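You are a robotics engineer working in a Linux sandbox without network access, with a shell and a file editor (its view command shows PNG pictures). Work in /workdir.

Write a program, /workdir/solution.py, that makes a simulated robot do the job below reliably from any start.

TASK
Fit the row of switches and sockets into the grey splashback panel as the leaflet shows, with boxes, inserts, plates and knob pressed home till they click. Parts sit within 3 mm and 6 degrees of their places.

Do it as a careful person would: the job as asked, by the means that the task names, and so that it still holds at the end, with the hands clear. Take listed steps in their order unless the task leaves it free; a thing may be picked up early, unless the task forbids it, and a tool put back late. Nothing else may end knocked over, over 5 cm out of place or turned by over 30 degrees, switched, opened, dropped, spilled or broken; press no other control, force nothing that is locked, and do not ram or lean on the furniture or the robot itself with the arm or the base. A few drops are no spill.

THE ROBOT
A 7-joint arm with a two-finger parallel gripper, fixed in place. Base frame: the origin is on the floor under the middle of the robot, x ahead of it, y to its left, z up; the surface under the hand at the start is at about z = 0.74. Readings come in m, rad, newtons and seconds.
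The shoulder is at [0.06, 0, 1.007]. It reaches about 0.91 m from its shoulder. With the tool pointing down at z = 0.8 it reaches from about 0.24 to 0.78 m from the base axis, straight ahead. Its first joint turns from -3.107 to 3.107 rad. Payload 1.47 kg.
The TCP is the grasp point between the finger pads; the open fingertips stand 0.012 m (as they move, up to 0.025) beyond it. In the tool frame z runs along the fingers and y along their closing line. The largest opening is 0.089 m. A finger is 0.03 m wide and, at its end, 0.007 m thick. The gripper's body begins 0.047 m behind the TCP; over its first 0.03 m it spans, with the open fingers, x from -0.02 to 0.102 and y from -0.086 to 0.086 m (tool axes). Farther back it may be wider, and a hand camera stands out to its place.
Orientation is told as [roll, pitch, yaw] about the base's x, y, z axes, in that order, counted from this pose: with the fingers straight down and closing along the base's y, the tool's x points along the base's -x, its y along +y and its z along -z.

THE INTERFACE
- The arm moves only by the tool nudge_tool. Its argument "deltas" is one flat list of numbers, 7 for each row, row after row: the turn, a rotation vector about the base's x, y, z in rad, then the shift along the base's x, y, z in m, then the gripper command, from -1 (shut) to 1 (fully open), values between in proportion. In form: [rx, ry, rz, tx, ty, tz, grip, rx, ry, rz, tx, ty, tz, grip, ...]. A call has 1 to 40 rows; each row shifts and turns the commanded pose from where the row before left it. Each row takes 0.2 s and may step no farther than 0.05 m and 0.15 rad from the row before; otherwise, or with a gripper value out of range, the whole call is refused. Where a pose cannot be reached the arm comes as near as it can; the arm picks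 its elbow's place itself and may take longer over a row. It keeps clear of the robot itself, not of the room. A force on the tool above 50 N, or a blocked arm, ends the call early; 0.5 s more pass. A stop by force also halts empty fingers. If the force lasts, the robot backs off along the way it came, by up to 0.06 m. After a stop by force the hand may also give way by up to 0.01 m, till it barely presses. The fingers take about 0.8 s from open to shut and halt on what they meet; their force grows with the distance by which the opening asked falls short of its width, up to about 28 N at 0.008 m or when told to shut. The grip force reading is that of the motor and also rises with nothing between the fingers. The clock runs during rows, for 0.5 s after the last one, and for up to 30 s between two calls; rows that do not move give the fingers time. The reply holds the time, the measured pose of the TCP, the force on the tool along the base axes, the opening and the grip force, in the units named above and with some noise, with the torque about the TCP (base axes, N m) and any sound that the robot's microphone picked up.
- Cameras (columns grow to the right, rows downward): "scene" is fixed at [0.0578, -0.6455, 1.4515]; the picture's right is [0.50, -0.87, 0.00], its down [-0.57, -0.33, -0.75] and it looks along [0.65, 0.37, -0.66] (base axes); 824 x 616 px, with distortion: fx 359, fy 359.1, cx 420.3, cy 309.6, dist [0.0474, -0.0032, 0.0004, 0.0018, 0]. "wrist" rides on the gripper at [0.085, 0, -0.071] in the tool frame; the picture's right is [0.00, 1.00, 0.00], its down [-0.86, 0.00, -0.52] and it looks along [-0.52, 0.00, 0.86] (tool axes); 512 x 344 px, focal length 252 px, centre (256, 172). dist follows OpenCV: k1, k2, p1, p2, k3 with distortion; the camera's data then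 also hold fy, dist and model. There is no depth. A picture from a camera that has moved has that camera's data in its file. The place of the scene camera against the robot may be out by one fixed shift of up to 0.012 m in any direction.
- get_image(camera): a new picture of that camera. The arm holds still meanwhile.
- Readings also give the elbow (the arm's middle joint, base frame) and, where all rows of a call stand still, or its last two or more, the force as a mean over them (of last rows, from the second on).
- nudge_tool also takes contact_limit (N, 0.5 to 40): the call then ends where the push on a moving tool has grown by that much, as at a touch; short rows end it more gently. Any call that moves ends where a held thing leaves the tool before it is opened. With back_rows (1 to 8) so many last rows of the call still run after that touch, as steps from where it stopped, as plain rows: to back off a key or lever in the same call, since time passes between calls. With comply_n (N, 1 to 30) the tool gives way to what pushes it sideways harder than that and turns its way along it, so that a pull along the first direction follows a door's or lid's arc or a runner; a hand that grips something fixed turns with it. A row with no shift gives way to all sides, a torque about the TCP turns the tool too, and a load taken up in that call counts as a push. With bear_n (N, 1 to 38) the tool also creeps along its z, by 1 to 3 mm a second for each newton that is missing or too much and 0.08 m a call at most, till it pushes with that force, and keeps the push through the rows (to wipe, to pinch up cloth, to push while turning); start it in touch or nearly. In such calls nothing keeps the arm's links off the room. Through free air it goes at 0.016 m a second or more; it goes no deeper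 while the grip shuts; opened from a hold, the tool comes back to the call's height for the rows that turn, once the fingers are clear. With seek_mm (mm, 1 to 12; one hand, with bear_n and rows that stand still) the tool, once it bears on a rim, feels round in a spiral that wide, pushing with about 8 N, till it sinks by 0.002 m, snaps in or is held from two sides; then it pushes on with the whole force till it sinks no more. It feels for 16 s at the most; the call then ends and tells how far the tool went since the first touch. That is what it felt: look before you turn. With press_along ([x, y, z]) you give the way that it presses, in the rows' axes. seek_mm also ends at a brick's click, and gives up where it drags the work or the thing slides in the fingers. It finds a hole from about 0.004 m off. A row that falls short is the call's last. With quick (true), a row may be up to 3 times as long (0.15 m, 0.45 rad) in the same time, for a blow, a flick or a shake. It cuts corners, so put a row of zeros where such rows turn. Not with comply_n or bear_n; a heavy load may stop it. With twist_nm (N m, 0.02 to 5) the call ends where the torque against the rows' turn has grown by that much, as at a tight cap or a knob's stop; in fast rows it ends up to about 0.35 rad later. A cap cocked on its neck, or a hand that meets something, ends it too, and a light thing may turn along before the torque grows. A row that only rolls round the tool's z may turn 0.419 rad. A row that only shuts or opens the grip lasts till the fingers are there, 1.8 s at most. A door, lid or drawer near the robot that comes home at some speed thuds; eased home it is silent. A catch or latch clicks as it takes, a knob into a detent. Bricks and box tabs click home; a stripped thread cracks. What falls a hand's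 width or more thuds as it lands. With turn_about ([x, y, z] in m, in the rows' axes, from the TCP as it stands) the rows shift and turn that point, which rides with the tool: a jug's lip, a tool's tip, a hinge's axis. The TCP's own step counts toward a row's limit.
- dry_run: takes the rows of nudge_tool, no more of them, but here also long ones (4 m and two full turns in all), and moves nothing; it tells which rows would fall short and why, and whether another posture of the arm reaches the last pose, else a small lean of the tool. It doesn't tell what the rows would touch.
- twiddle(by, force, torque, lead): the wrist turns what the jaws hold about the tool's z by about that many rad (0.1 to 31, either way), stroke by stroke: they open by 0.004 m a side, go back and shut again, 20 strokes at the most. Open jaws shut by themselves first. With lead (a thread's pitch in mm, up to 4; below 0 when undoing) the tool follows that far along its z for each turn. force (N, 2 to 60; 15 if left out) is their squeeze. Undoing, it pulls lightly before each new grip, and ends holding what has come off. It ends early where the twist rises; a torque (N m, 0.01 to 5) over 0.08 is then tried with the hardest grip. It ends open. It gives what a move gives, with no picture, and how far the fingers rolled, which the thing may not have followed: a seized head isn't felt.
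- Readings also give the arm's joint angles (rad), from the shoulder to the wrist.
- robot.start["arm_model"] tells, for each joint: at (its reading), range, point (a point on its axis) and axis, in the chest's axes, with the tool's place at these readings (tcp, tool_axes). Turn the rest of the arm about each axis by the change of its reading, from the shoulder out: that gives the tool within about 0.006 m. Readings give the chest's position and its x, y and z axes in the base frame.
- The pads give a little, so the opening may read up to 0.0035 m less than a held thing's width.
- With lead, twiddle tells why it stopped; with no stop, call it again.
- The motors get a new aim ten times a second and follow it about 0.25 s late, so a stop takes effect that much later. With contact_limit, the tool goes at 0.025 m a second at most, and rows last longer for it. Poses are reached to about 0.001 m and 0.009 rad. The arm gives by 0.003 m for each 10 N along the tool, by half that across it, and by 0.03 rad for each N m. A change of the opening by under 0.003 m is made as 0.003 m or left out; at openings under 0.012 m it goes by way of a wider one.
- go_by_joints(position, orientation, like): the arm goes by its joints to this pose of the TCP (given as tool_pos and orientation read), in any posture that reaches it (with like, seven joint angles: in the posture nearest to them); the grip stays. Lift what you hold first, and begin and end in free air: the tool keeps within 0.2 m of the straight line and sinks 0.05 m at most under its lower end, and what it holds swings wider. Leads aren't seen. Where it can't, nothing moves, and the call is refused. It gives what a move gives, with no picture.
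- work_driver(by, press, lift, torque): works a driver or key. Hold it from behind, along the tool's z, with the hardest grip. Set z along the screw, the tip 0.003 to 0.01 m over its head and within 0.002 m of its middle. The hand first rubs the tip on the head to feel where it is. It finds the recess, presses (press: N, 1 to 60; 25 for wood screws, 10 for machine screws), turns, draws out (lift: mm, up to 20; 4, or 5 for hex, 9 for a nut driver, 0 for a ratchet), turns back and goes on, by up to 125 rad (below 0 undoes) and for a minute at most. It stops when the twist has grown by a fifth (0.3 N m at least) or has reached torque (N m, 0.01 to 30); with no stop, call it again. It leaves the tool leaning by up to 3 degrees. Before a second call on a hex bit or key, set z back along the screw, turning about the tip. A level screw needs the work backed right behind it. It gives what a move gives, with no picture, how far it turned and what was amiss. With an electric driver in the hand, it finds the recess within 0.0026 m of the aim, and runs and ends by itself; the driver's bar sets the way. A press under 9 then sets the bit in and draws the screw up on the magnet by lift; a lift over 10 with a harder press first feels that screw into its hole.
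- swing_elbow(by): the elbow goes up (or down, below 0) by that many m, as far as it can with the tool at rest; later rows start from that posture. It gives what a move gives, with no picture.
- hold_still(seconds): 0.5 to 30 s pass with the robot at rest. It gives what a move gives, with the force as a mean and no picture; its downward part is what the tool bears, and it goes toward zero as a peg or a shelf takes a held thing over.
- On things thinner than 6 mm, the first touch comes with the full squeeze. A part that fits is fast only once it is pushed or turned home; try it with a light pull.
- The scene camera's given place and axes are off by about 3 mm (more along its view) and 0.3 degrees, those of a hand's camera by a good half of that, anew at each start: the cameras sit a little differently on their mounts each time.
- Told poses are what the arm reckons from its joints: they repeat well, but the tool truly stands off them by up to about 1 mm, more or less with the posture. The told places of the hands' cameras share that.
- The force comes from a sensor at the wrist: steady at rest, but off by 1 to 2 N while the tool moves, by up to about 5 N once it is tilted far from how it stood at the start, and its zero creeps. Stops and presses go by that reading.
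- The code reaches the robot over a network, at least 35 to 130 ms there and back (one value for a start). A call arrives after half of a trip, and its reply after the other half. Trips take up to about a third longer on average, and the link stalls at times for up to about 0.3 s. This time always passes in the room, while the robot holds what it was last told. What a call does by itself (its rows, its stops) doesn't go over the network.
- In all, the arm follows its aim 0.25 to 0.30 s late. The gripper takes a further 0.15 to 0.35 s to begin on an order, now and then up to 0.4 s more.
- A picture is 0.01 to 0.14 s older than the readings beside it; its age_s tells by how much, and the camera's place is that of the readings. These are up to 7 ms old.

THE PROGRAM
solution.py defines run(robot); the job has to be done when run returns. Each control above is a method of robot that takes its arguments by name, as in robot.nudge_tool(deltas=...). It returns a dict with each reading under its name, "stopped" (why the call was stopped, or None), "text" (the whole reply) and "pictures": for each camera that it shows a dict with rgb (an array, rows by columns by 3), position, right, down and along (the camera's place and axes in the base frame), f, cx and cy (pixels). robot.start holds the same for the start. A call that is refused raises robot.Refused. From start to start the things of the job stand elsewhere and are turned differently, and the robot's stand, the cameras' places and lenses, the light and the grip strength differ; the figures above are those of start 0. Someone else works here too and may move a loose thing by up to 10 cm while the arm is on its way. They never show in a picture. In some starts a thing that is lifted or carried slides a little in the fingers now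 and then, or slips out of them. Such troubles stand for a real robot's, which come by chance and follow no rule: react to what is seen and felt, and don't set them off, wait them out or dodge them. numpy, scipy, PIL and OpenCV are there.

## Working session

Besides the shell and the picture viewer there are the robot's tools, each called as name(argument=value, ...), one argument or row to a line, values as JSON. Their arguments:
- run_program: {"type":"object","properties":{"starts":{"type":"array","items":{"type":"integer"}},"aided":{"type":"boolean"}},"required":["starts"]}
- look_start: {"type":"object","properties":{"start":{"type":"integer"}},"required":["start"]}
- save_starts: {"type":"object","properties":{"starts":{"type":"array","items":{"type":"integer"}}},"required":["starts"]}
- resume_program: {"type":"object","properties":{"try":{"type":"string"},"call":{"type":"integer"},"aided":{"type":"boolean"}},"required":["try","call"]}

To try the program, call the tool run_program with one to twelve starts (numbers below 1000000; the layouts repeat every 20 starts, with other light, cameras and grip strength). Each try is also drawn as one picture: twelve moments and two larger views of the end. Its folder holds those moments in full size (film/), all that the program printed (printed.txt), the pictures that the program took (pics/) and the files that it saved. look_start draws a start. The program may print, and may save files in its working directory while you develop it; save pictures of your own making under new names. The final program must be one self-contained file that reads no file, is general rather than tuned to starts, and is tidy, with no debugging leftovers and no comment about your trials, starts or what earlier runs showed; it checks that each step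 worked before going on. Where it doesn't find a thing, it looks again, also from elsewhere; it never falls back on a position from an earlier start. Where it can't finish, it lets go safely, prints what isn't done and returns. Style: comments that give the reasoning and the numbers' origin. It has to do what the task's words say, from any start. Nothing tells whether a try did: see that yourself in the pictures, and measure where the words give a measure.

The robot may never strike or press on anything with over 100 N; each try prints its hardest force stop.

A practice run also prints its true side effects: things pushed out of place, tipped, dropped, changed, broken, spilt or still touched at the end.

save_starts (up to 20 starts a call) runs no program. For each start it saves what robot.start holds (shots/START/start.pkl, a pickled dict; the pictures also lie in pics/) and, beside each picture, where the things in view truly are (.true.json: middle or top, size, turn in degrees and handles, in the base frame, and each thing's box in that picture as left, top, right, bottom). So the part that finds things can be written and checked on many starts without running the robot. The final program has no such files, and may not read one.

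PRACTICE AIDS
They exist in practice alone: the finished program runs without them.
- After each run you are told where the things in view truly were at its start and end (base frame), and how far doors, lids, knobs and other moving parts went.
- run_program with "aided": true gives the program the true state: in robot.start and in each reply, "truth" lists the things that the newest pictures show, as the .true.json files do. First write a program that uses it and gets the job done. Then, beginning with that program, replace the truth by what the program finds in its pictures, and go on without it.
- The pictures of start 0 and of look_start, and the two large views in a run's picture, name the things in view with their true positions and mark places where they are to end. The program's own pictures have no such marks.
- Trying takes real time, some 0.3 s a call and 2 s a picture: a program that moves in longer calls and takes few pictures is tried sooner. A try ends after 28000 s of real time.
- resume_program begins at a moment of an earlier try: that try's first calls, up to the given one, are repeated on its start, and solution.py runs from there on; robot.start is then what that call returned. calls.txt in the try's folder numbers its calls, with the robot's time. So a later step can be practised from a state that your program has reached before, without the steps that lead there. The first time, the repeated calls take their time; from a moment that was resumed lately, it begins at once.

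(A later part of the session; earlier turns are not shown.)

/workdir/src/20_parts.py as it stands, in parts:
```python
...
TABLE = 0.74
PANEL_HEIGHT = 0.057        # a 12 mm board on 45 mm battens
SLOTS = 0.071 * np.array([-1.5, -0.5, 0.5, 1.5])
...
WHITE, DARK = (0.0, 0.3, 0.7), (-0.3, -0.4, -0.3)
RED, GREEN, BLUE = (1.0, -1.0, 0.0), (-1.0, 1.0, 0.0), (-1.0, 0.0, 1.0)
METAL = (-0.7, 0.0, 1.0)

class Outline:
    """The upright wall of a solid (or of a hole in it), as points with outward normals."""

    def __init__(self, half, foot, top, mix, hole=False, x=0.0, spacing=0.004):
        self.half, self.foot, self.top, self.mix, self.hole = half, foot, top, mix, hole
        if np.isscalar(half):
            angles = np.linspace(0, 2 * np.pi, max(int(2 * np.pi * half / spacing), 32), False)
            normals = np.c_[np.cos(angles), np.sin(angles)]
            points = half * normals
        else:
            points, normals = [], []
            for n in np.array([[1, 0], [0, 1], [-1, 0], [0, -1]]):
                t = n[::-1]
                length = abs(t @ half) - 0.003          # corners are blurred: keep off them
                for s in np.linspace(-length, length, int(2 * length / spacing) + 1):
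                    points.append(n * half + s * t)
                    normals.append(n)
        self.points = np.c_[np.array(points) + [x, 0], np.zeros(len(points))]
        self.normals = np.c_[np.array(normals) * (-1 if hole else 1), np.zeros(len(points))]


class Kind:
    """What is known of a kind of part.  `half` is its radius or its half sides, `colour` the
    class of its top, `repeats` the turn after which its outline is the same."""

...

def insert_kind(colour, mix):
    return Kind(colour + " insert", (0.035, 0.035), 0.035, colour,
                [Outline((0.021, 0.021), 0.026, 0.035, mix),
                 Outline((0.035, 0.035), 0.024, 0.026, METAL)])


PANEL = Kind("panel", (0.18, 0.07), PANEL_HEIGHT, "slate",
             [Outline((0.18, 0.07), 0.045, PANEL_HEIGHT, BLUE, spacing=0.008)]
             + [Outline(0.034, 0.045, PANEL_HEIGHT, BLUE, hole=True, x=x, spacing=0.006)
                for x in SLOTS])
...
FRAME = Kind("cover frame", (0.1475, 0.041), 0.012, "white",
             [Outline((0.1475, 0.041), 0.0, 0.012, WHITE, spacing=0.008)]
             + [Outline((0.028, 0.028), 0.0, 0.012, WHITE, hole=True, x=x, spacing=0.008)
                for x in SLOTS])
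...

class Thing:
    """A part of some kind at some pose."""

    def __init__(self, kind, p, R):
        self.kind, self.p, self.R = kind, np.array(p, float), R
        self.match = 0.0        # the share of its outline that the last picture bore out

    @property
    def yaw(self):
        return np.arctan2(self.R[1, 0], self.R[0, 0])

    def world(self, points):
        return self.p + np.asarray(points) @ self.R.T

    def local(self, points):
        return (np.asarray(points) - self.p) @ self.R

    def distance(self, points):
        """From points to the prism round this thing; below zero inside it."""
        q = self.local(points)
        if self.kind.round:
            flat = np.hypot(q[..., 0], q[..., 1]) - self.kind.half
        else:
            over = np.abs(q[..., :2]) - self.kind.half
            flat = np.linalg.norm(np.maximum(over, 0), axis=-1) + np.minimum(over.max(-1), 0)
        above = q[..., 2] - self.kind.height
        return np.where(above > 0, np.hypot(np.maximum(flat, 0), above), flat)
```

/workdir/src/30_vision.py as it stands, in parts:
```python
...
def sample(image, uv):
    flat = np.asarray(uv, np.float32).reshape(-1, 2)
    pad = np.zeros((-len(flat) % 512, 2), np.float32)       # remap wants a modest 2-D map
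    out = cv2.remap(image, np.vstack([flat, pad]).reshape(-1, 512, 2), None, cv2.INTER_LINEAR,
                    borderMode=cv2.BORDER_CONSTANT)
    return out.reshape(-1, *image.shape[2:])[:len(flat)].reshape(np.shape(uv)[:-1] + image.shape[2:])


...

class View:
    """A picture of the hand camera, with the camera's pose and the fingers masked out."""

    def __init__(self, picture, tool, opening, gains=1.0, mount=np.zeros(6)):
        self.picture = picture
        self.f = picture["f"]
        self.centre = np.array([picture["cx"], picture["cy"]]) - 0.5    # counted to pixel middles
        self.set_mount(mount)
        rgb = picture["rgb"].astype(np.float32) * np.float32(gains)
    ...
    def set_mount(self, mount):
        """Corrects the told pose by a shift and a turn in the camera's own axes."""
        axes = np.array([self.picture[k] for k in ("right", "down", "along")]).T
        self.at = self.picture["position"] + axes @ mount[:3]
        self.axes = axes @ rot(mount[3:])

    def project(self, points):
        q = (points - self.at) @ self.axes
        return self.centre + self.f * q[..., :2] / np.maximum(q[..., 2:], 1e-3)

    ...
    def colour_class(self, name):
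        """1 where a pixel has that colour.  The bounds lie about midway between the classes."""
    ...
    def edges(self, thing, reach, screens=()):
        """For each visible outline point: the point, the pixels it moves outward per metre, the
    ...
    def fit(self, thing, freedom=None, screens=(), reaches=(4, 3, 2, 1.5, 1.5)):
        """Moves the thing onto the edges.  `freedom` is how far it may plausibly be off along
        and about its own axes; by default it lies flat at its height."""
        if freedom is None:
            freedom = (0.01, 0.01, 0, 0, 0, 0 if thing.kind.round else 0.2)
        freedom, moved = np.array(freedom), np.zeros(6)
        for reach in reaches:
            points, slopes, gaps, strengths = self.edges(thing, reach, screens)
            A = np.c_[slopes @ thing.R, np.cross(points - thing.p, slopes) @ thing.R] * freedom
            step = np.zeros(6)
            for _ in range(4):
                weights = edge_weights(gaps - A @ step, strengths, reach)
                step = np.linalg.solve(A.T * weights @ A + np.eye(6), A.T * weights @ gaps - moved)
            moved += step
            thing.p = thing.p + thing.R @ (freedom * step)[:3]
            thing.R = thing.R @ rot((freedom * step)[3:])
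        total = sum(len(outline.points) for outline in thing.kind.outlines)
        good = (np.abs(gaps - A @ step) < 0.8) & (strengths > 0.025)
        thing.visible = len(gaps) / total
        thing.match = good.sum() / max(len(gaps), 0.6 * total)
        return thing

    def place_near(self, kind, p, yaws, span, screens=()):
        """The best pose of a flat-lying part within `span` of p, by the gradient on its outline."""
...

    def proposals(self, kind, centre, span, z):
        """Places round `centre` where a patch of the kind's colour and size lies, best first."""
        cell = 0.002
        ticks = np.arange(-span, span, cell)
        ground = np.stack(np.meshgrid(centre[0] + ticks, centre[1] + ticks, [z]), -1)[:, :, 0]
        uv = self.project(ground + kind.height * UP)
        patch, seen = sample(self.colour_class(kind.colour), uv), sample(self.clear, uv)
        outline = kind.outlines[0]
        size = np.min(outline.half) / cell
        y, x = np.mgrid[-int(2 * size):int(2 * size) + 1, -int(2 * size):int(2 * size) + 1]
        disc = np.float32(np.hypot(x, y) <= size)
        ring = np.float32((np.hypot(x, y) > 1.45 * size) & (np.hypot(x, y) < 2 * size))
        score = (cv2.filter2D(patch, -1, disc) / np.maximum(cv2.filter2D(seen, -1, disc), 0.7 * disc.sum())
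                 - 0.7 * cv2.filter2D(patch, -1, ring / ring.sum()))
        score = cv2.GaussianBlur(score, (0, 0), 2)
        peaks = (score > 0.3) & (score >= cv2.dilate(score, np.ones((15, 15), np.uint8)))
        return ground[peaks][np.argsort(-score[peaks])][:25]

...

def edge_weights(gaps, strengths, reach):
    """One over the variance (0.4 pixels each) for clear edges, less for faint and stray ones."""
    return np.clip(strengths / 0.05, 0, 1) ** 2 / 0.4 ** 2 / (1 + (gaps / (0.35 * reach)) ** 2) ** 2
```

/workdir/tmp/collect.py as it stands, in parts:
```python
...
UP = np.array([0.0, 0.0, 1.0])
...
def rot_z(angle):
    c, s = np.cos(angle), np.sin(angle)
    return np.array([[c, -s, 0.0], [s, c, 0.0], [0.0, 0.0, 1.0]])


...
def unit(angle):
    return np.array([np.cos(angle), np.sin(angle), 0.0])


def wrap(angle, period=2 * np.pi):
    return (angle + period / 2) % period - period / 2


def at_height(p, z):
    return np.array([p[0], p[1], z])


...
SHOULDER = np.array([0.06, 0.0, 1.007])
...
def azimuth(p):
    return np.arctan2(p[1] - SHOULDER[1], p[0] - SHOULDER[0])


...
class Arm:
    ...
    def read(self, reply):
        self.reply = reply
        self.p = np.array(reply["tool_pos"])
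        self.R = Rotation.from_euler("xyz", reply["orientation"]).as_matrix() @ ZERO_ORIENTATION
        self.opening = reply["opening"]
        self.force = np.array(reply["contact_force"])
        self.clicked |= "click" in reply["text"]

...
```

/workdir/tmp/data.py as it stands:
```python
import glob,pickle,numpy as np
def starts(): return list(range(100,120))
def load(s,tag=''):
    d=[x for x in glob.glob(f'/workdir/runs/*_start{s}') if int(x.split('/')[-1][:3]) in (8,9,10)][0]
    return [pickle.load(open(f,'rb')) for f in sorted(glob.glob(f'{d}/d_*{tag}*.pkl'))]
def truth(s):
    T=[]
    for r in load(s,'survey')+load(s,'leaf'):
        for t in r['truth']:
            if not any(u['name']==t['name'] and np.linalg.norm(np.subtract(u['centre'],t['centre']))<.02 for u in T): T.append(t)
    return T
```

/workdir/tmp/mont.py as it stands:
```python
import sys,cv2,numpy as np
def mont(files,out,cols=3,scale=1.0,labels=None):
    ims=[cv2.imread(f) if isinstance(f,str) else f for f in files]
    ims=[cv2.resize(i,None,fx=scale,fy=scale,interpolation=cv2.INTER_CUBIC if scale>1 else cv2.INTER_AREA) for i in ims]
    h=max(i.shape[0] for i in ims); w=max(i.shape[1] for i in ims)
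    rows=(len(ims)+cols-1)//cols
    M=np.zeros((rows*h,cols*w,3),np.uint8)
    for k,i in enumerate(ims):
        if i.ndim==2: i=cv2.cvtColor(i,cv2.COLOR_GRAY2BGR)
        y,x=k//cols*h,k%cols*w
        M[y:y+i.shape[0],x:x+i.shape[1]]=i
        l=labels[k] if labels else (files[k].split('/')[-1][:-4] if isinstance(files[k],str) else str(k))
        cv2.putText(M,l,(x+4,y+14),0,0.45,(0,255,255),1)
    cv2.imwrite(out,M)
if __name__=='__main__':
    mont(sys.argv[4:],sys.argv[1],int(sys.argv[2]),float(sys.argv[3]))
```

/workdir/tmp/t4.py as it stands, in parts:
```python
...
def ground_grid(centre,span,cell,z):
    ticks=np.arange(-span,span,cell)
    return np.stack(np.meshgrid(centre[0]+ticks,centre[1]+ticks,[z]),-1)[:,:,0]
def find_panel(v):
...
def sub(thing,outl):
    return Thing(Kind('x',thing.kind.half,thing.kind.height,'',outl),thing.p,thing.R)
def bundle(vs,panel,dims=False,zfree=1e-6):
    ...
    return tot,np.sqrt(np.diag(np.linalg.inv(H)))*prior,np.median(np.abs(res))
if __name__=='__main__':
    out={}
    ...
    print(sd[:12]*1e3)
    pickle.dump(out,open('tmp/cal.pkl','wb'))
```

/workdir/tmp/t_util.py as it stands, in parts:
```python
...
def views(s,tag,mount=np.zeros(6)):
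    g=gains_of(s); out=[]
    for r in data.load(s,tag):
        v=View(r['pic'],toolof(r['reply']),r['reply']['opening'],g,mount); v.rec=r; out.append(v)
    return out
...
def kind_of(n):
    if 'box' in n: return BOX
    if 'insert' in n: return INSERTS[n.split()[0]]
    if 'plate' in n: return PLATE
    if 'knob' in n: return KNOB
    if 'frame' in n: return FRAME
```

View /workdir/tmp/a.png

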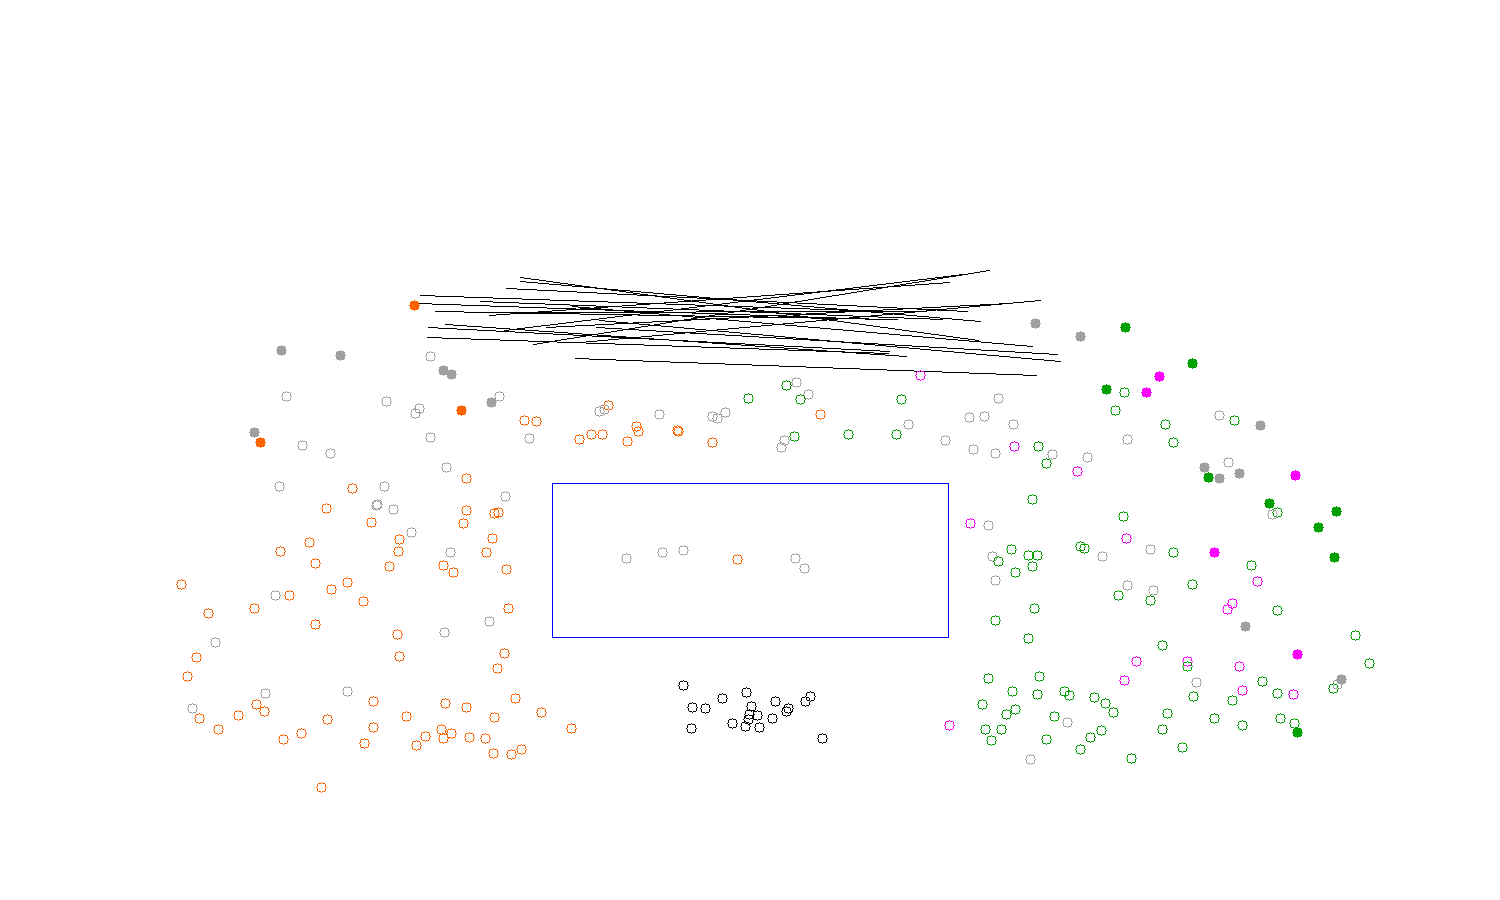

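```bash
cd /workdir && cat > tmp/t6.py <<'EOF'
exec(open('/workdir/tmp/t4.py').read().split("if __name__")[0])
out={}
for s in data.starts():
    v=views(s,'survey')[2]; p=find_panel(v)
    if p.match<0.5:
        c=[v.fit(v.place_near(PANEL,p.p+d*p.R[:,0],p.yaw+np.linspace(-.06,.06,7),0.03)) for d in (-.04,.04)]
        p=max(c,key=lambda t:t.match)
    vs=views(s,'cal')+[v]
    tot,sd,res=bundle(vs,p,False)
    print(s,'mount',tot[6:12]*1e3,'res %.2f'%res)
    out[s]=(tot[6:12],p.p,p.R)
pickle.dump(out,open('tmp/cal.pkl','wb'))
print(np.mean([o[0] for o in out.values()],0)*1e3,np.std([o[0] for o in out.values()],0)*1e3)
EOF
python3 tmp/t6.py
cat > tmp/t7.py <<'EOF'
exec(open('/workdir/tmp/t4.py').read().split("if __name__")[0])
cal=pickle.load(open('tmp/cal.pkl','rb'))
acc={}; errs={}
for s in data.starts():
    m,pp,pR=cal[s]; P=Thing(PANEL,pp,pR)
    for v in views(s,'hover',m)+views(s,'cal',m)+views(s,'survey',m):
        for t in v.rec['truth']:
            k=kind_of(t['name'])
            if k is None or P.distance(np.array(t['centre']))<0: continue
            p=at_height(t['centre'],TABLE)
            if np.linalg.norm(p-v.at)>0.36: continue
            th=Thing(k,p,rot_z(np.radians(t['yaw'])))
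            f=v.fit(Thing(k,p,th.R),screens=[P])
            if f.visible<0.85 or f.match<0.5: continue
            errs.setdefault(t['name'],[]).append(np.r_[(f.p-p)[:2]*1e3,np.degrees(wrap(f.yaw-th.yaw)),f.match])
            for j,o in enumerate(k.outlines):
                Q,sl,g,st=v.edges(sub(f,[o]),2,[P]); g=g+sl@(f.p-p)
                if len(g)<10: continue
                q=f.local(Q); idx=np.argmin(np.linalg.norm(q[:,None,:2]-o.points[None,:,:2],axis=2),1)
                n=o.normals[idx]@f.R.T; top=q[:,2]>(o.top+o.foot)/2
                ex=np.abs(o.normals[idx][:,0])>.99 if k is FRAME else np.ones(len(g),bool)
                A=np.c_[np.sum(sl*n,1)*ex*1e-3,np.sum(sl*n,1)*~ex*1e-3,sl[:,2]*top*1e-3,sl[:,2]*~top*1e-3,np.ones(len(g))]
                B=sl[:,:2]*0.0008
                w=edge_weights(g-sl@(f.p-p)-np.median(g-sl@(f.p-p)),st,2.5)
                Hbb=B.T*w@B+np.eye(2); Hab=A.T*w@B
                key=(t['name'],min(j,1)); a=acc.setdefault(key,[0,0,0])
                a[0]=a[0]+A.T*w@A-Hab@np.linalg.solve(Hbb,Hab.T); a[1]=a[1]+A.T*w@g-Hab@np.linalg.solve(Hbb,B.T*w@g); a[2]+=1
for k in sorted(acc):
    H,b,n=acc[k]; H=H+np.eye(5)*1e-2
    print(k,n,'size x,y top foot bias',np.linalg.solve(H,b),'| no bias',np.linalg.solve(H[:4,:4],b[:4]))
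for k in sorted(errs): e=np.array(errs[k]); print(k,len(e),'mean',e.mean(0),'sd',e.std(0))
EOF
python3 tmp/t7.py
```

```text
100 mount [-1.61  0.53 -1.54 -3.79  2.75  0.59] res 0.24
101 mount [ 1.04 -1.05 -0.88 -2.53 -1.53 -1.96] res 0.27
102 mount [-2.29 -0.67 -2.52 -1.61  2.38  0.89] res 0.30
103 mount [-0.02 -1.16 -0.2   0.87  1.05  1.46] res 0.32
104 mount [ 1.25 -2.13 -2.07 -2.96 -2.1  -1.76] res 0.29
105 mount [-0.36 -1.04 -1.41 -3.82  2.05  1.92] res 0.40
106 mount [-0.82 -0.13  1.73 -2.08  0.26  0.67] res 0.27
107 mount [-0.53 -1.69 -1.44 -2.17 -1.15 -0.5 ] res 0.33
108 mount [-1.44 -0.53 -4.76 -1.13  2.43 -4.96] res 0.21
109 mount [-0.    0.09 -3.01 -0.62 -1.72 -0.88] res 0.21
110 mount [ 0.68  0.21 -4.35 -4.33  1.23 -0.37] res 0.34
111 mount [-0.73 -2.5  -4.69 -1.52 -1.07  0.16] res 0.19
112 mount [-1.17  0.29 -0.86 -1.83  0.04 -1.57] res 0.26
113 mount [-1.22 -0.77  1.1  -2.14 -0.04 -1.92] res 0.38
114 mount [-0.7  -0.88 -0.07 -4.23  0.65 -2.19] res 0.20
115 mount [ 1.12 -1.01 -4.62 -3.25 -0.58 -1.23] res 0.38
116 mount [-0.55 -0.99 -2.56 -3.79  1.68  0.7 ] res 0.18
117 mount [-0.8   0.48 -3.47 -2.59  4.25 -3.34] res 0.39
118 mount [-1.88 -1.21 -0.25  0.19  0.45 -1.8 ] res 0.38
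119 mount [-0.67 -0.92 -1.74  0.78  2.82  2.16] res 0.25
[-0.53 -0.75 -1.88 -2.13  0.69 -0.7 ] [0.96 0.8  1.84 1.53 1.71 1.77]
('aerial plate', 0) 12 size x,y top foot bias [-0.43  0.   -0.07  0.73  0.52] | no bias [-0.06  0.    0.15  0.52]
('black socket insert', 0) 15 size x,y top foot bias [-0.05  0.   -0.03 -0.03 -0.38] | no bias [-0.3   0.   -0.17  0.26]
('black socket insert', 1) 15 size x,y top foot bias [-0.18  0.   -0.2   0.38  0.09] | no bias [-0.12  0.   -0.19  0.28]
('blue dimmer insert', 0) 16 size x,y top foot bias [-0.35  0.    0.92  0.84 -0.11] | no bias [-0.42  0.    0.89  0.93]
('blue dimmer insert', 1) 16 size x,y top foot bias [-0.5   0.    0.26  1.5   0.38] | no bias [-0.21  0.    0.2   1.03]
('cover frame', 0) 26 size x,y top foot bias [ 0.51  0.51 -0.01  3.16 -0.11] | no bias [ 0.4   0.46 -0.11  3.55]
('cover frame', 1) 104 size x,y top foot bias [-0.27 -0.19 -0.11  5.29  0.28] | no bias [-0.04  0.01  0.25  5.  ]
('dimmer knob', 0) 22 size x,y top foot bias [-0.46  0.   -0.12  0.51  0.28] | no bias [-0.27  0.    0.03  0.37]
('dimmer plate', 0) 11 size x,y top foot bias [-0.5   0.   -2.52  0.63  0.5 ] | no bias [-0.11  0.   -2.24  0.19]
('flush box', 0) 76 size x,y top foot bias [-0.12  0.    0.51  1.69  0.26] | no bias [0.09 0.   0.45 1.36]
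('green aerial insert', 0) 18 size x,y top foot bias [-0.4   0.   -0.42  0.55  0.33] | no bias [-0.17  0.   -0.37  0.39]
('green aerial insert', 1) 18 size x,y top foot bias [ 0.07  0.   -0.27  0.33 -0.27] | no bias [-0.13  0.   -0.27  0.55]
('red light switch insert', 0) 23 size x,y top foot bias [-0.15  0.    0.82  0.91 -0.33] | no bias [-0.39  0.    0.88  1.25]
('red light switch insert', 1) 23 size x,y top foot bias [-0.31  0.   -0.05  0.74  0.16] | no bias [-0.16  0.   -0.2   0.47]
('rocker plate', 0) 26 size x,y top foot bias [ 0.    0.    0.32  0.05 -0.22] | no bias [-0.16  0.    0.22  0.22]
('socket plate', 0) 13 size x,y top foot bias [-0.42  0.   -0.21  0.57  0.54] | no bias [ 0.01  0.   -0.12 -0.02]
aerial plate 12 mean [-0.58  0.13 -0.08  0.92] sd [0.59 0.74 0.27 0.07]
black socket insert 15 mean [ 0.01 -0.01 -0.1   0.82] sd [0.57 0.74 0.46 0.1 ]
blue dimmer insert 16 mean [-0.31  0.34  0.06  0.82] sd [0.73 0.54 0.32 0.11]
cover frame 26 mean [-0.19 -0.17 -0.09  0.63] sd [0.59 0.72 0.35 0.06]
dimmer knob 22 mean [-0.18 -0.04  0.    0.76] sd [0.85 0.95 0.   0.13]
dimmer plate 11 mean [ 0.75  0.67 -0.03  0.55] sd [1.56 1.17 0.29 0.07]
flush box 76 mean [-0.19 -0.24  0.    0.93] sd [0.95 0.75 0.   0.09]
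green aerial insert 18 mean [0.09 0.1  0.07 0.79] sd [0.71 0.8  0.34 0.12]
red light switch insert 23 mean [-0.37  0.06 -0.1   0.8 ] sd [0.71 0.98 0.43 0.09]
rocker plate 26 mean [-0.37  0.24 -0.28  0.79] sd [0.59 0.9  0.97 0.14]
socket plate 13 mean [ 0.18 -0.23 -0.17  0.98] sd [0.7  1.12 0.33 0.03]
```

```bash
cd /workdir && cat > tmp/t8.py <<'EOF'
exec(open('/workdir/tmp/t_util.py').read())
d={}
for s in data.starts():
    for t in data.truth(s): d.setdefault(t['name'],set()).add((tuple(t['size']),t['centre'][2],tuple(t.get('foot_top_z',()))))
for k,v in d.items(): print(k,v)
print(data.truth(100)[0])
import pickle
ims=[]
for f in ['runs/006_start16/snap_011_frame.pkl','runs/006_start16/snap_012_frame.pkl','runs/006_start16/snap_009_cal.pkl','runs/006_start16/snap_010_cal.pkl']:
    ims.append(pickle.load(open(f,'rb'))['pictures']['wrist']['rgb'][:,:,::-1].copy())
mont(ims,'tmp/a.png',2,1.7)
EOF
python3 tmp/t8.py
```

```text
cover frame {((0.295, 0.082, 0.012), 0.746, (0.74, 0.752))}
flush box {((0.07, 0.07, 0.037), 0.758, (0.74, 0.777))}
red light switch insert {((0.07, 0.07, 0.036), 0.758, (0.74, 0.776))}
blue dimmer insert {((0.07, 0.07, 0.052), 0.766, (0.74, 0.792))}
black socket insert {((0.07, 0.07, 0.036), 0.758, (0.74, 0.776))}
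green aerial insert {((0.07, 0.07, 0.036), 0.758, (0.74, 0.776))}
rocker plate {((0.055, 0.055, 0.016), 0.748, (0.74, 0.755))}
dimmer plate {((0.055, 0.055, 0.012), 0.746, (0.74, 0.752))}
socket plate {((0.055, 0.055, 0.016), 0.748, (0.74, 0.755))}
aerial plate {((0.055, 0.055, 0.016), 0.748, (0.74, 0.755))}
dimmer knob {((0.032, 0.032, 0.015), 0.747, (0.74, 0.755))}
leaflet {((0.42, 0.193, 0.265), 0.873, (0.74, 1.005))}
{'name': 'cover frame', 'centre': [0.384, 0.033, 0.746], 'size': [0.295, 0.082, 0.012], 'yaw': -95.0, 'tilt': 0, 'foot_top_z': [0.74, 0.752]}
```

View /workdir/tmp/a.png

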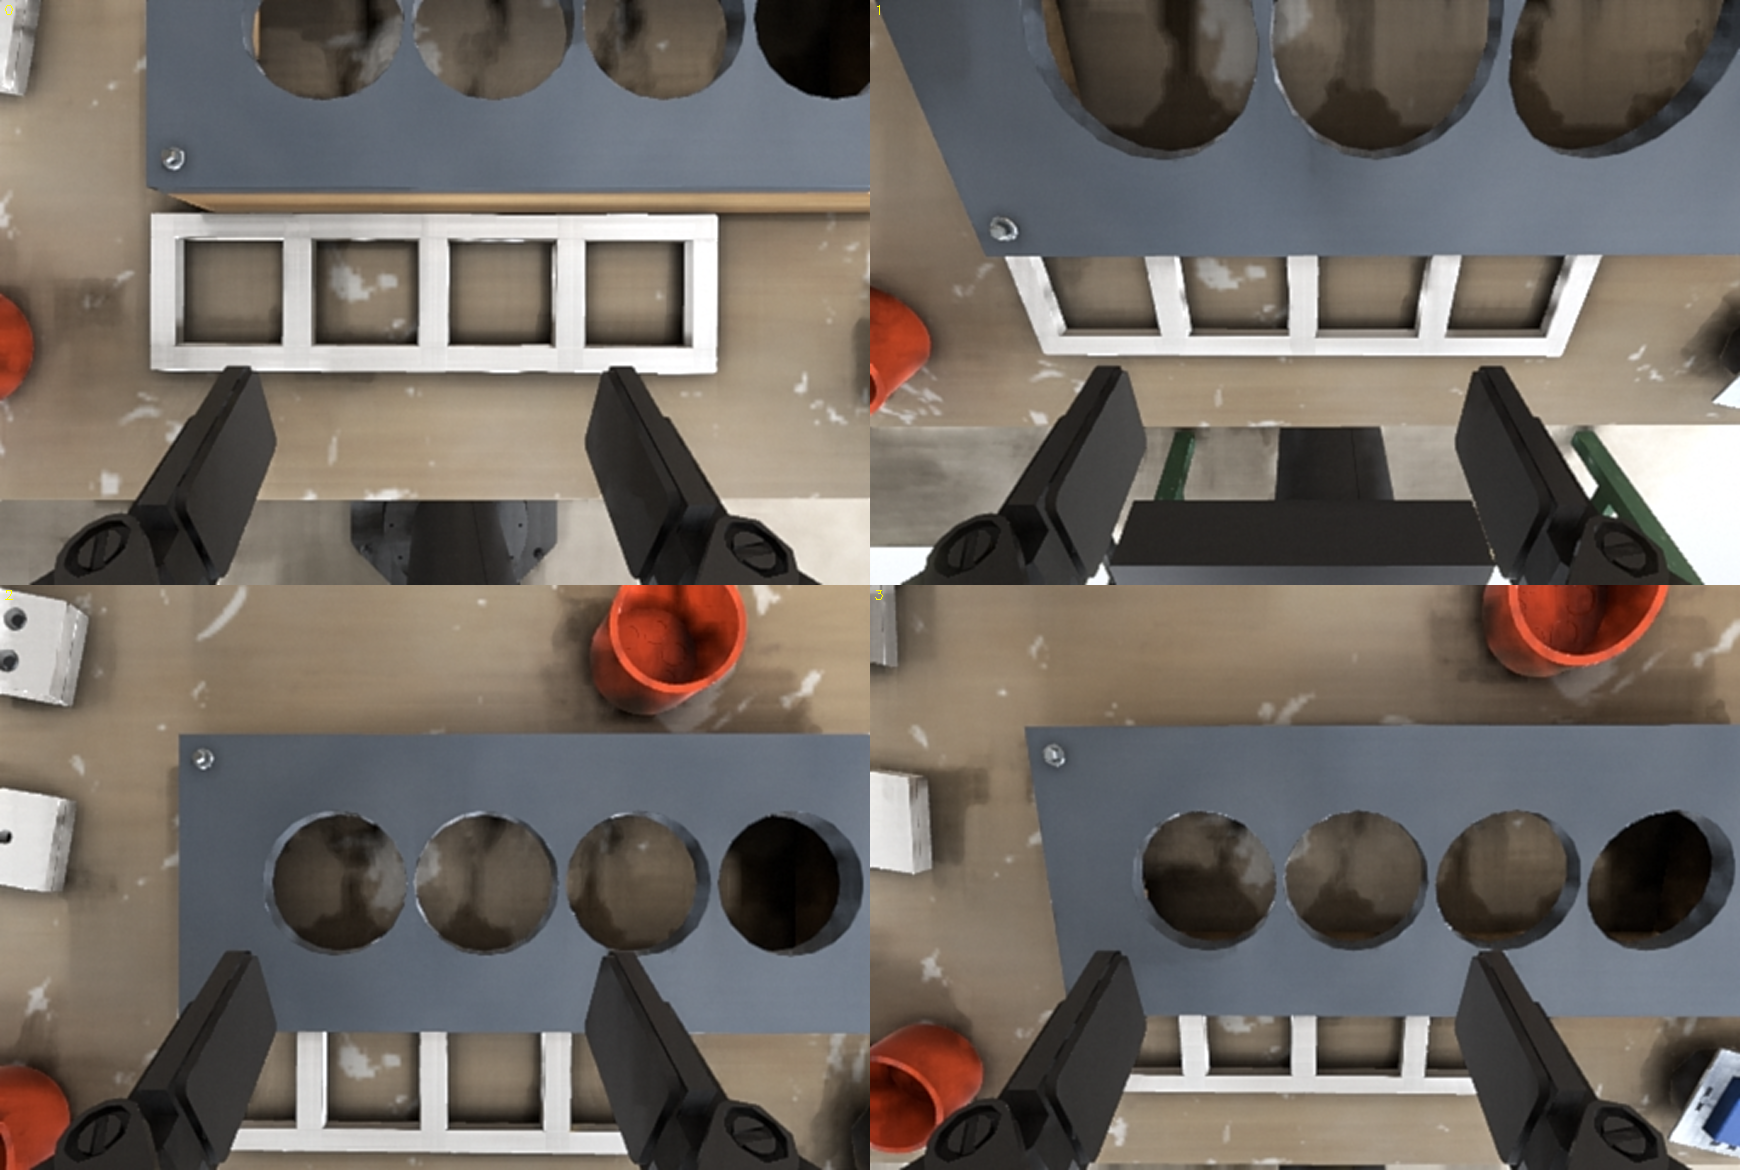

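```bash
cd /workdir && python3 - <<'EOF'
import re
p='src/20_parts.py'; s=open(p).read()
a=s.index('def insert_kind'); b=s.index('class Thing')
s=s[:a]+'''def insert_kind(colour, mix, top):
    return Kind(colour + " insert", (0.035, 0.035), 0.036, colour,
                [Outline((0.0207, 0.0207), 0.0265, top, mix),
                 Outline((0.0349, 0.0349), 0.0246, 0.026, METAL)])


def plate_kind(name, height):
    return Kind(name + " plate", (0.0275, 0.0275), height, "white",
                [Outline((0.0274, 0.0274), 0.0003, height, WHITE)])


PANEL = Kind("panel", (0.18, 0.07), PANEL_HEIGHT, "slate",
             [Outline((0.18, 0.07), 0.045, PANEL_HEIGHT, BLUE, spacing=0.008)]
             + [Outline(0.0337, 0.045, PANEL_HEIGHT, BLUE, hole=True, x=x, spacing=0.006)
                for x in SLOTS])
BOX = Kind("box", 0.035, 0.037, "orange", [Outline(0.035, 0.036, 0.037, RED)])
INSERTS = {"red": insert_kind("red", RED, 0.036), "blue": insert_kind("blue", BLUE, 0.036),
           "black": insert_kind("black", DARK, 0.035), "green": insert_kind("green", GREEN, 0.035)}
FRAME = Kind("cover frame", (0.1475, 0.041), 0.012, "white",
             [Outline((0.1478, 0.0413), 0.002, 0.012, WHITE, spacing=0.008)]
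             + [Outline((0.028, 0.028), 0.004, 0.012, WHITE, hole=True, x=x, spacing=0.008)
                for x in SLOTS])
PLATE = plate_kind("any", 0.0153)
PLATES = {"rocker": plate_kind("rocker", 0.0153), "dimmer": plate_kind("dimmer", 0.0125),
          "socket": plate_kind("socket", 0.0153), "aerial": plate_kind("aerial", 0.0153)}
KNOB = Kind("knob", 0.016, 0.015, "white", [Outline(0.0158, 0.0003, 0.014, WHITE)])


'''+s[b:]
open(p,'w').write(s)
p='tmp/t_util.py'; s=open(p).read()
s=s.replace("if 'plate' in n: return PLATE","if 'plate' in n: return PLATES[n.split()[0]]")
open(p,'w').write(s)
EOF
cat > src/35_measure.py <<'EOF'
def find_panel(view):
    """The panel, from the largest slate patch, with its x to the right as seen from the robot."""
    ground = ground_grid(view.at, 0.5, 0.004, TABLE + PANEL_HEIGHT)
    patch = np.uint8(sample(view.colour_class("slate"), view.project(ground)) > 0.5)
    patch = cv2.morphologyEx(patch, cv2.MORPH_OPEN, np.ones((3, 3), np.uint8))
    count, labels, stats, _ = cv2.connectedComponentsWithStats(patch)
    if count < 2 or stats[1:, 4].max() < 700:           # the whole board would be 2200 cells
        return None
    (x, y), (length, width), angle = cv2.minAreaRect(
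        np.float32(ground[labels == 1 + stats[1:, 4].argmax()][:, :2]))
    p = np.array([x, y, TABLE])
    right = azimuth(p) - np.pi / 2
    yaw = right + wrap(np.radians(angle) + (length < width) * np.pi / 2 - right, np.pi)
    # An end of the board may be hidden, so its middle is sought along the row as well.
    return max((view.fit(view.place_near(PANEL, p + shift * unit(yaw),
                                         yaw + np.linspace(-0.06, 0.06, 5), 0.025))
                for shift in (-0.045, 0.0, 0.045)), key=lambda t: t.match)


def calibrate(views, panel):
    """Fits the panel's place and the camera's mount to several views at once; gives the mount.
    The spreads are the told ones: 2 mm and 3 mrad for the mount, a little more for each pose.
    The last two unknowns take up the widening of the board's and the holes' edges by blur."""
    spread = np.r_[0.01, 0.01, 0.05, [0.002] * 3, [0.003] * 3,
                   np.tile([0.0003] * 3 + [0.0007] * 3, len(views)), 0.3, 0.5]
    total = np.zeros(len(spread))
    for reach in (4, 3, 2, 1.5, 1.5):
        rows, gaps, strengths = [], [], []
        for i, view in enumerate(views):
            own = slice(9 + 6 * i, 15 + 6 * i)
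            view.set_mount(total[3:9] + total[own])
            points, slopes, gap, strength = view.edges(panel, reach)
            in_hole = np.abs(panel.local(points)[:, :2] / PANEL.half).max(1) < 0.9
            A = np.zeros((len(gap), len(spread)))
            A[:, :3] = np.c_[slopes[:, :2], np.cross(points - panel.p, slopes)[:, 2]]
            A[:, 3:9] = A[:, own] = -np.c_[slopes @ view.axes,
                                           np.cross(points - view.at, slopes) @ view.axes]
            A[:, -2:] = np.c_[~in_hole, in_hole]
            rows.append(A * spread)
            gaps.append(gap - A[:, -2:] @ total[-2:])
            strengths.append(0.55 * strength)           # neighbouring points share their errors
        step = spread * robust_step(np.vstack(rows), np.concatenate(gaps),
                                    np.concatenate(strengths), reach, total / spread)
        total += step
        panel.p, panel.R = panel.p + at_height(step, 0.0), rot_z(step[2]) @ panel.R
    return total[3:9]


EOF
python3 - <<'EOF'
p='/workdir/src/30_vision.py'; s=open(p).read()
s=s.replace('''            step = np.zeros(6)
            for _ in range(4):
                weights = edge_weights(gaps - A @ step, strengths, reach)
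                step = np.linalg.solve(A.T * weights @ A + np.eye(6), A.T * weights @ gaps - moved)
''','''            step = robust_step(A, gaps, strengths, reach, moved)
''')
s=s.replace('''        ticks = np.arange(-span, span, cell)
        ground = np.stack(np.meshgrid(centre[0] + ticks, centre[1] + ticks, [z]), -1)[:, :, 0]
''','''        ground = ground_grid(centre, span, cell, z)
''')
s=s.replace('''class View:''','''def ground_grid(centre, span, cell, z):
    ticks = np.arange(-span, span, cell)
    return np.stack(np.meshgrid(centre[0] + ticks, centre[1] + ticks, [z]), -1)[:, :, 0]


class View:''')
s=s.rstrip()+'''


def robust_step(A, gaps, strengths, reach, so_far):
    """Reweighted least squares, for unknowns scaled to a spread of one about their start."""
    step = np.zeros(len(so_far))
    for _ in range(4):
        weighted = A.T * edge_weights(gaps - A @ step, strengths, reach)
        step = np.linalg.solve(weighted @ A + np.eye(len(step)), weighted @ gaps - so_far)
    return step


'''
open(p,'w').write(s)
p='/workdir/src/35_measure.py'; s=open(p).read()
s=s.replace("strengths.append(0.55 * strength)           # neighbouring points share their errors","strengths.append(np.minimum(strength, 0.028))   # neighbouring points share errors")
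open(p,'w').write(s)
EOF
cat > tmp/t6.py <<'EOF'
exec(open('/workdir/tmp/t_util.py').read())
import pickle,time
out={}
for s in data.starts():
    v=views(s,'survey')[2]; t0=time.time(); p=find_panel(v); t1=time.time()
    m=calibrate(views(s,'cal')+[v],p)
    print(s,'%.2f'%p.match,'mount',m*1e3,'%.1f %.1f'%(t1-t0,time.time()-t1),[ (lambda q:None if q is None else round(q.match,2))(find_panel(u)) for u in views(s,'survey')])
    out[s]=(m,p.p,p.R)
pickle.dump(out,open('tmp/cal.pkl','wb'))
print(np.mean([o[0] for o in out.values()],0)*1e3,np.std([o[0] for o in out.values()],0)*1e3)
EOF
python3 tmp/t6.py | sed 's/np.float64//g'
```

```text
100 0.78 mount [-1.47  1.13 -1.04 -1.81  2.44 -0.32] 0.2 0.1 [None, (0.93), (0.78), None, None]
101 0.88 mount [ 1.15 -0.52 -0.63 -0.62 -1.85 -2.5 ] 0.2 0.1 [None, (0.99), (0.88), (0.91), None]
102 0.78 mount [-2.46 -0.16 -2.13  0.03  3.1   1.87] 0.2 0.1 [None, (0.7), (0.78), (0.74), None]
103 0.84 mount [-0.15 -0.52  0.26  2.96  1.59  0.76] 0.2 0.1 [(0.59), (0.91), (0.84), (0.81), None]
104 0.79 mount [ 1.22 -1.66 -1.73 -1.4  -2.04 -1.81] 0.2 0.1 [None, (0.57), (0.79), (0.84), None]
105 0.73 mount [-0.46 -0.28 -0.77 -1.56  2.67  0.75] 0.2 0.1 [None, (0.77), (0.73), (0.57), None]
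106 0.77 mount [-0.19  0.53  2.21  0.35 -1.57  0.14] 0.2 0.1 [None, (0.99), (0.77), (0.83), None]
107 0.82 mount [-0.44 -1.03 -0.83  0.24 -1.44 -1.51] 0.2 0.1 [None, (0.84), (0.82), (0.88), (0.62)]Traceback (most recent call last):
  File "/workdir/tmp/t6.py", line 6, in <module>
    m=calibrate(views(s,'cal')+[v],p)
  File "/workdir/src/35_measure.py", line 32, in calibrate
    points, slopes, gap, strength = view.edges(panel, reach)
                                    ~~~~~~~~~~^^^^^^^^^^^^^^
  File "/workdir/src/30_vision.py", line 123, in edges
    for outline in thing.kind.outlines:
                   ^^^^^^^^^^
AttributeError: 'NoneType' object has no attribute 'kind'
```

```bash
cd /workdir && python3 - <<'EOF'
p='/workdir/src/30_vision.py'; s=open(p).read()
a=s.index('    def proposals'); b=s.index('def edge_weights')
s=s[:a]+'''    def proposals(self, kind, centre, span, z, yaws):
        """Poses round `centre` where a patch of the kind's colour and shape lies, best first."""
        shape = kind.outlines[0]
        cell = np.clip(np.max(shape.half) / 8, 0.002, 0.005)
        ground = ground_grid(centre, span, cell, z)
        uv = self.project(ground + shape.top * UP)
        patch, seen = sample(self.colour_class(kind.colour), uv), sample(self.clear, uv)
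        size = cell * int((np.linalg.norm(shape.half) + 0.025) / cell)
        around = ground_grid((0, 0), size + cell / 2, cell, 0.0) + [cell / 2, cell / 2, 0]
        scores = []
        for yaw in yaws:
            gap = np.max([o.distance(around @ rot_z(yaw)) for o in kind.outlines
                          if o is shape or o.hole], axis=0)
            inside, outside = np.float32(gap < 0), np.float32((gap > 0.007) & (gap < 0.018))
            scores.append(cv2.filter2D(patch, -1, inside)
                          / np.maximum(cv2.filter2D(seen, -1, inside), 0.7 * inside.sum())
                          - 0.7 * cv2.filter2D(patch, -1, outside / outside.sum()))
        score = cv2.GaussianBlur(np.max(scores, 0), (0, 0), 1)
        peaks = (score > 0.3) & (score >= cv2.dilate(score, np.ones((11, 11), np.uint8)))
        best = np.argsort(-score[peaks])[:16]
        return zip(ground[peaks][best], yaws[np.argmax(scores, 0)[peaks][best]])

    def find(self, kind, centre, span, z, screens=()):
        """All the parts of a kind that lie flat at height z round `centre`, best first."""
        step = 0.01 / np.max(kind.half)
        yaws = np.zeros(1) if kind.round else np.arange(0, kind.repeats, step)
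        tries = [0.0] if kind.round else step * np.linspace(-1, 1, 9)
        things = []
        for p, yaw in self.proposals(kind, centre, span, z, yaws):
            thing = self.fit(self.place_near(kind, p, yaw + tries, 0.012, screens), screens=screens)
            if thing.match > 0.3:
                things.append(thing)
        things.sort(key=lambda t: -t.match)
        return [t for i, t in enumerate(things) if all(u.distance(t.p) > 0 for u in things[:i])]


'''+s[b:]
open(p,'w').write(s)
p='/workdir/src/20_parts.py'; s=open(p).read()
s=s.replace('''class Outline:''','''def flat_distance(q, half):
    """From points to a circle or rectangle round the origin; below zero inside it."""
    if np.isscalar(half):
        return np.hypot(q[..., 0], q[..., 1]) - half
    x, y = np.abs(q[..., 0]) - half[0], np.abs(q[..., 1]) - half[1]
    return np.hypot(np.maximum(x, 0), np.maximum(y, 0)) + np.minimum(np.maximum(x, y), 0)


class Outline:''')
s=s.replace('''self.half, self.foot, self.top, self.mix, self.hole = half, foot, top, mix, hole
''','''self.half, self.foot, self.top, self.mix, self.hole = half, foot, top, mix, hole
        self.middle = np.array([x, 0.0, 0.0])
''')
s=s.replace('''np.c_[np.array(points) + [x, 0], np.zeros(len(points))]''','''np.c_[points, np.zeros(len(points))] + self.middle''')
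s=s.replace('''np.zeros(len(points))]


class Kind''','''np.zeros(len(points))]

    def distance(self, q):
        return flat_distance(q - self.middle, self.half) * (-1 if self.hole else 1)


class Kind''')
a=s.index('        if self.kind.round:\n            flat'); b=s.index('        above = q')
s=s[:a]+'        flat = flat_distance(q, self.kind.half)\n'+s[b:]
open(p,'w').write(s)
p='/workdir/src/35_measure.py'; s=open(p).read()
a=s.index('def calibrate')
s='''def find_panel(view):
    """The panel, with its x to the right as seen from the robot, or None."""
    for panel in view.find(PANEL, view.at, 0.45, TABLE):
        if panel.match > 0.55:
            if panel.local(SHOULDER)[1] > 0:
                panel.R = rot_z(np.pi) @ panel.R
            return panel
    return None


'''+s[a:]
open(p,'w').write(s)
EOF
python3 tmp/t6.py | sed 's/np.float64//g'
```

```text
100 0.76 mount [-1.48  1.12 -1.03 -1.84  2.48 -0.34] 0.6 0.1 [None, (0.93), (0.76), (0.56), None]
101 0.87 mount [ 1.15 -0.53 -0.63 -0.62 -1.84 -2.43] 0.7 0.1 [None, (0.99), (0.87), (0.91), None]
102 0.76 mount [-2.45 -0.17 -2.13 -0.01  3.08  1.79] 0.6 0.1 [None, (0.69), (0.76), (0.75), None]
103 0.83 mount [-0.12 -0.46  0.31  3.18  1.53  0.82] 0.7 0.1 [(0.59), (0.9), (0.83), (0.84), None]
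104 0.79 mount [ 1.24 -1.65 -1.72 -1.34 -2.07 -1.79] 0.6 0.1 [None, (0.57), (0.79), (0.84), None]
105 0.74 mount [-0.43 -0.3  -0.77 -1.62  2.58  0.76] 0.8 0.1 [None, (0.73), (0.74), (0.58), None]
106 0.80 mount [-0.18  0.55  2.22  0.42 -1.61  0.15] 0.8 0.1 [None, (0.99), (0.8), (0.81), None]
107 0.80 mount [-0.46 -1.05 -0.81  0.19 -1.39 -1.4 ] 0.8 0.1 [None, (0.87), (0.8), (0.86), (0.64)]
108 0.62 mount [-1.43  0.08 -4.21  0.84  2.43 -4.97] 0.6 0.1 [None, None, (0.62), None, None]
109 0.69 mount [ 0.13  0.58 -2.45  0.93 -2.15 -0.91] 0.7 0.1 [None, None, (0.69), (0.84), (0.57)]
110 0.74 mount [ 1.1   0.38 -3.88 -3.21  0.06 -0.05] 0.7 0.1 [None, None, (0.74), (0.61), None]
111 0.69 mount [-0.64 -1.95 -4.15  0.22 -1.23  0.07] 0.7 0.1 [None, None, (0.69), (0.58), None]
112 0.88 mount [-1.3   0.85 -0.35  0.03  0.48 -1.73] 0.7 0.1 [None, (0.81), (0.88), (0.74), None]
113 0.67 mount [-1.21 -0.15  1.69 -0.22  0.18 -2.43] 0.8 0.1 [None, (0.82), (0.67), (0.76), None]
114 0.93 mount [-0.78 -0.37  0.34 -2.68  0.96 -1.95] 0.6 0.1 [None, (0.81), (0.93), (0.86), None]
115 0.70 mount [ 1.31 -0.55 -4.36 -1.78 -1.   -1.47] 0.8 0.1 [None, None, (0.7), (0.77), None]
116 0.76 mount [-0.36 -0.41 -2.32 -1.83  1.12  0.42] 0.7 0.1 [(0.57), (0.83), (0.76), (0.66), None]
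117 0.74 mount [-1.44  1.4  -2.62  0.21  6.61 -4.62] 0.7 0.1 [None, (0.67), (0.74), (0.68), None]
118 0.84 mount [-1.6  -0.91  0.28  1.25 -0.1  -3.45] 0.9 0.1 [None, (0.83), (0.84), (0.79), None]
119 0.88 mount [-0.45 -0.4  -1.36  2.52  2.18  2.06] 0.6 0.1 [None, (0.91), (0.88), (0.82), None]
[-0.47 -0.2  -1.4  -0.27  0.62 -1.07] [1.03 0.83 1.85 1.59 2.16 1.88]
```

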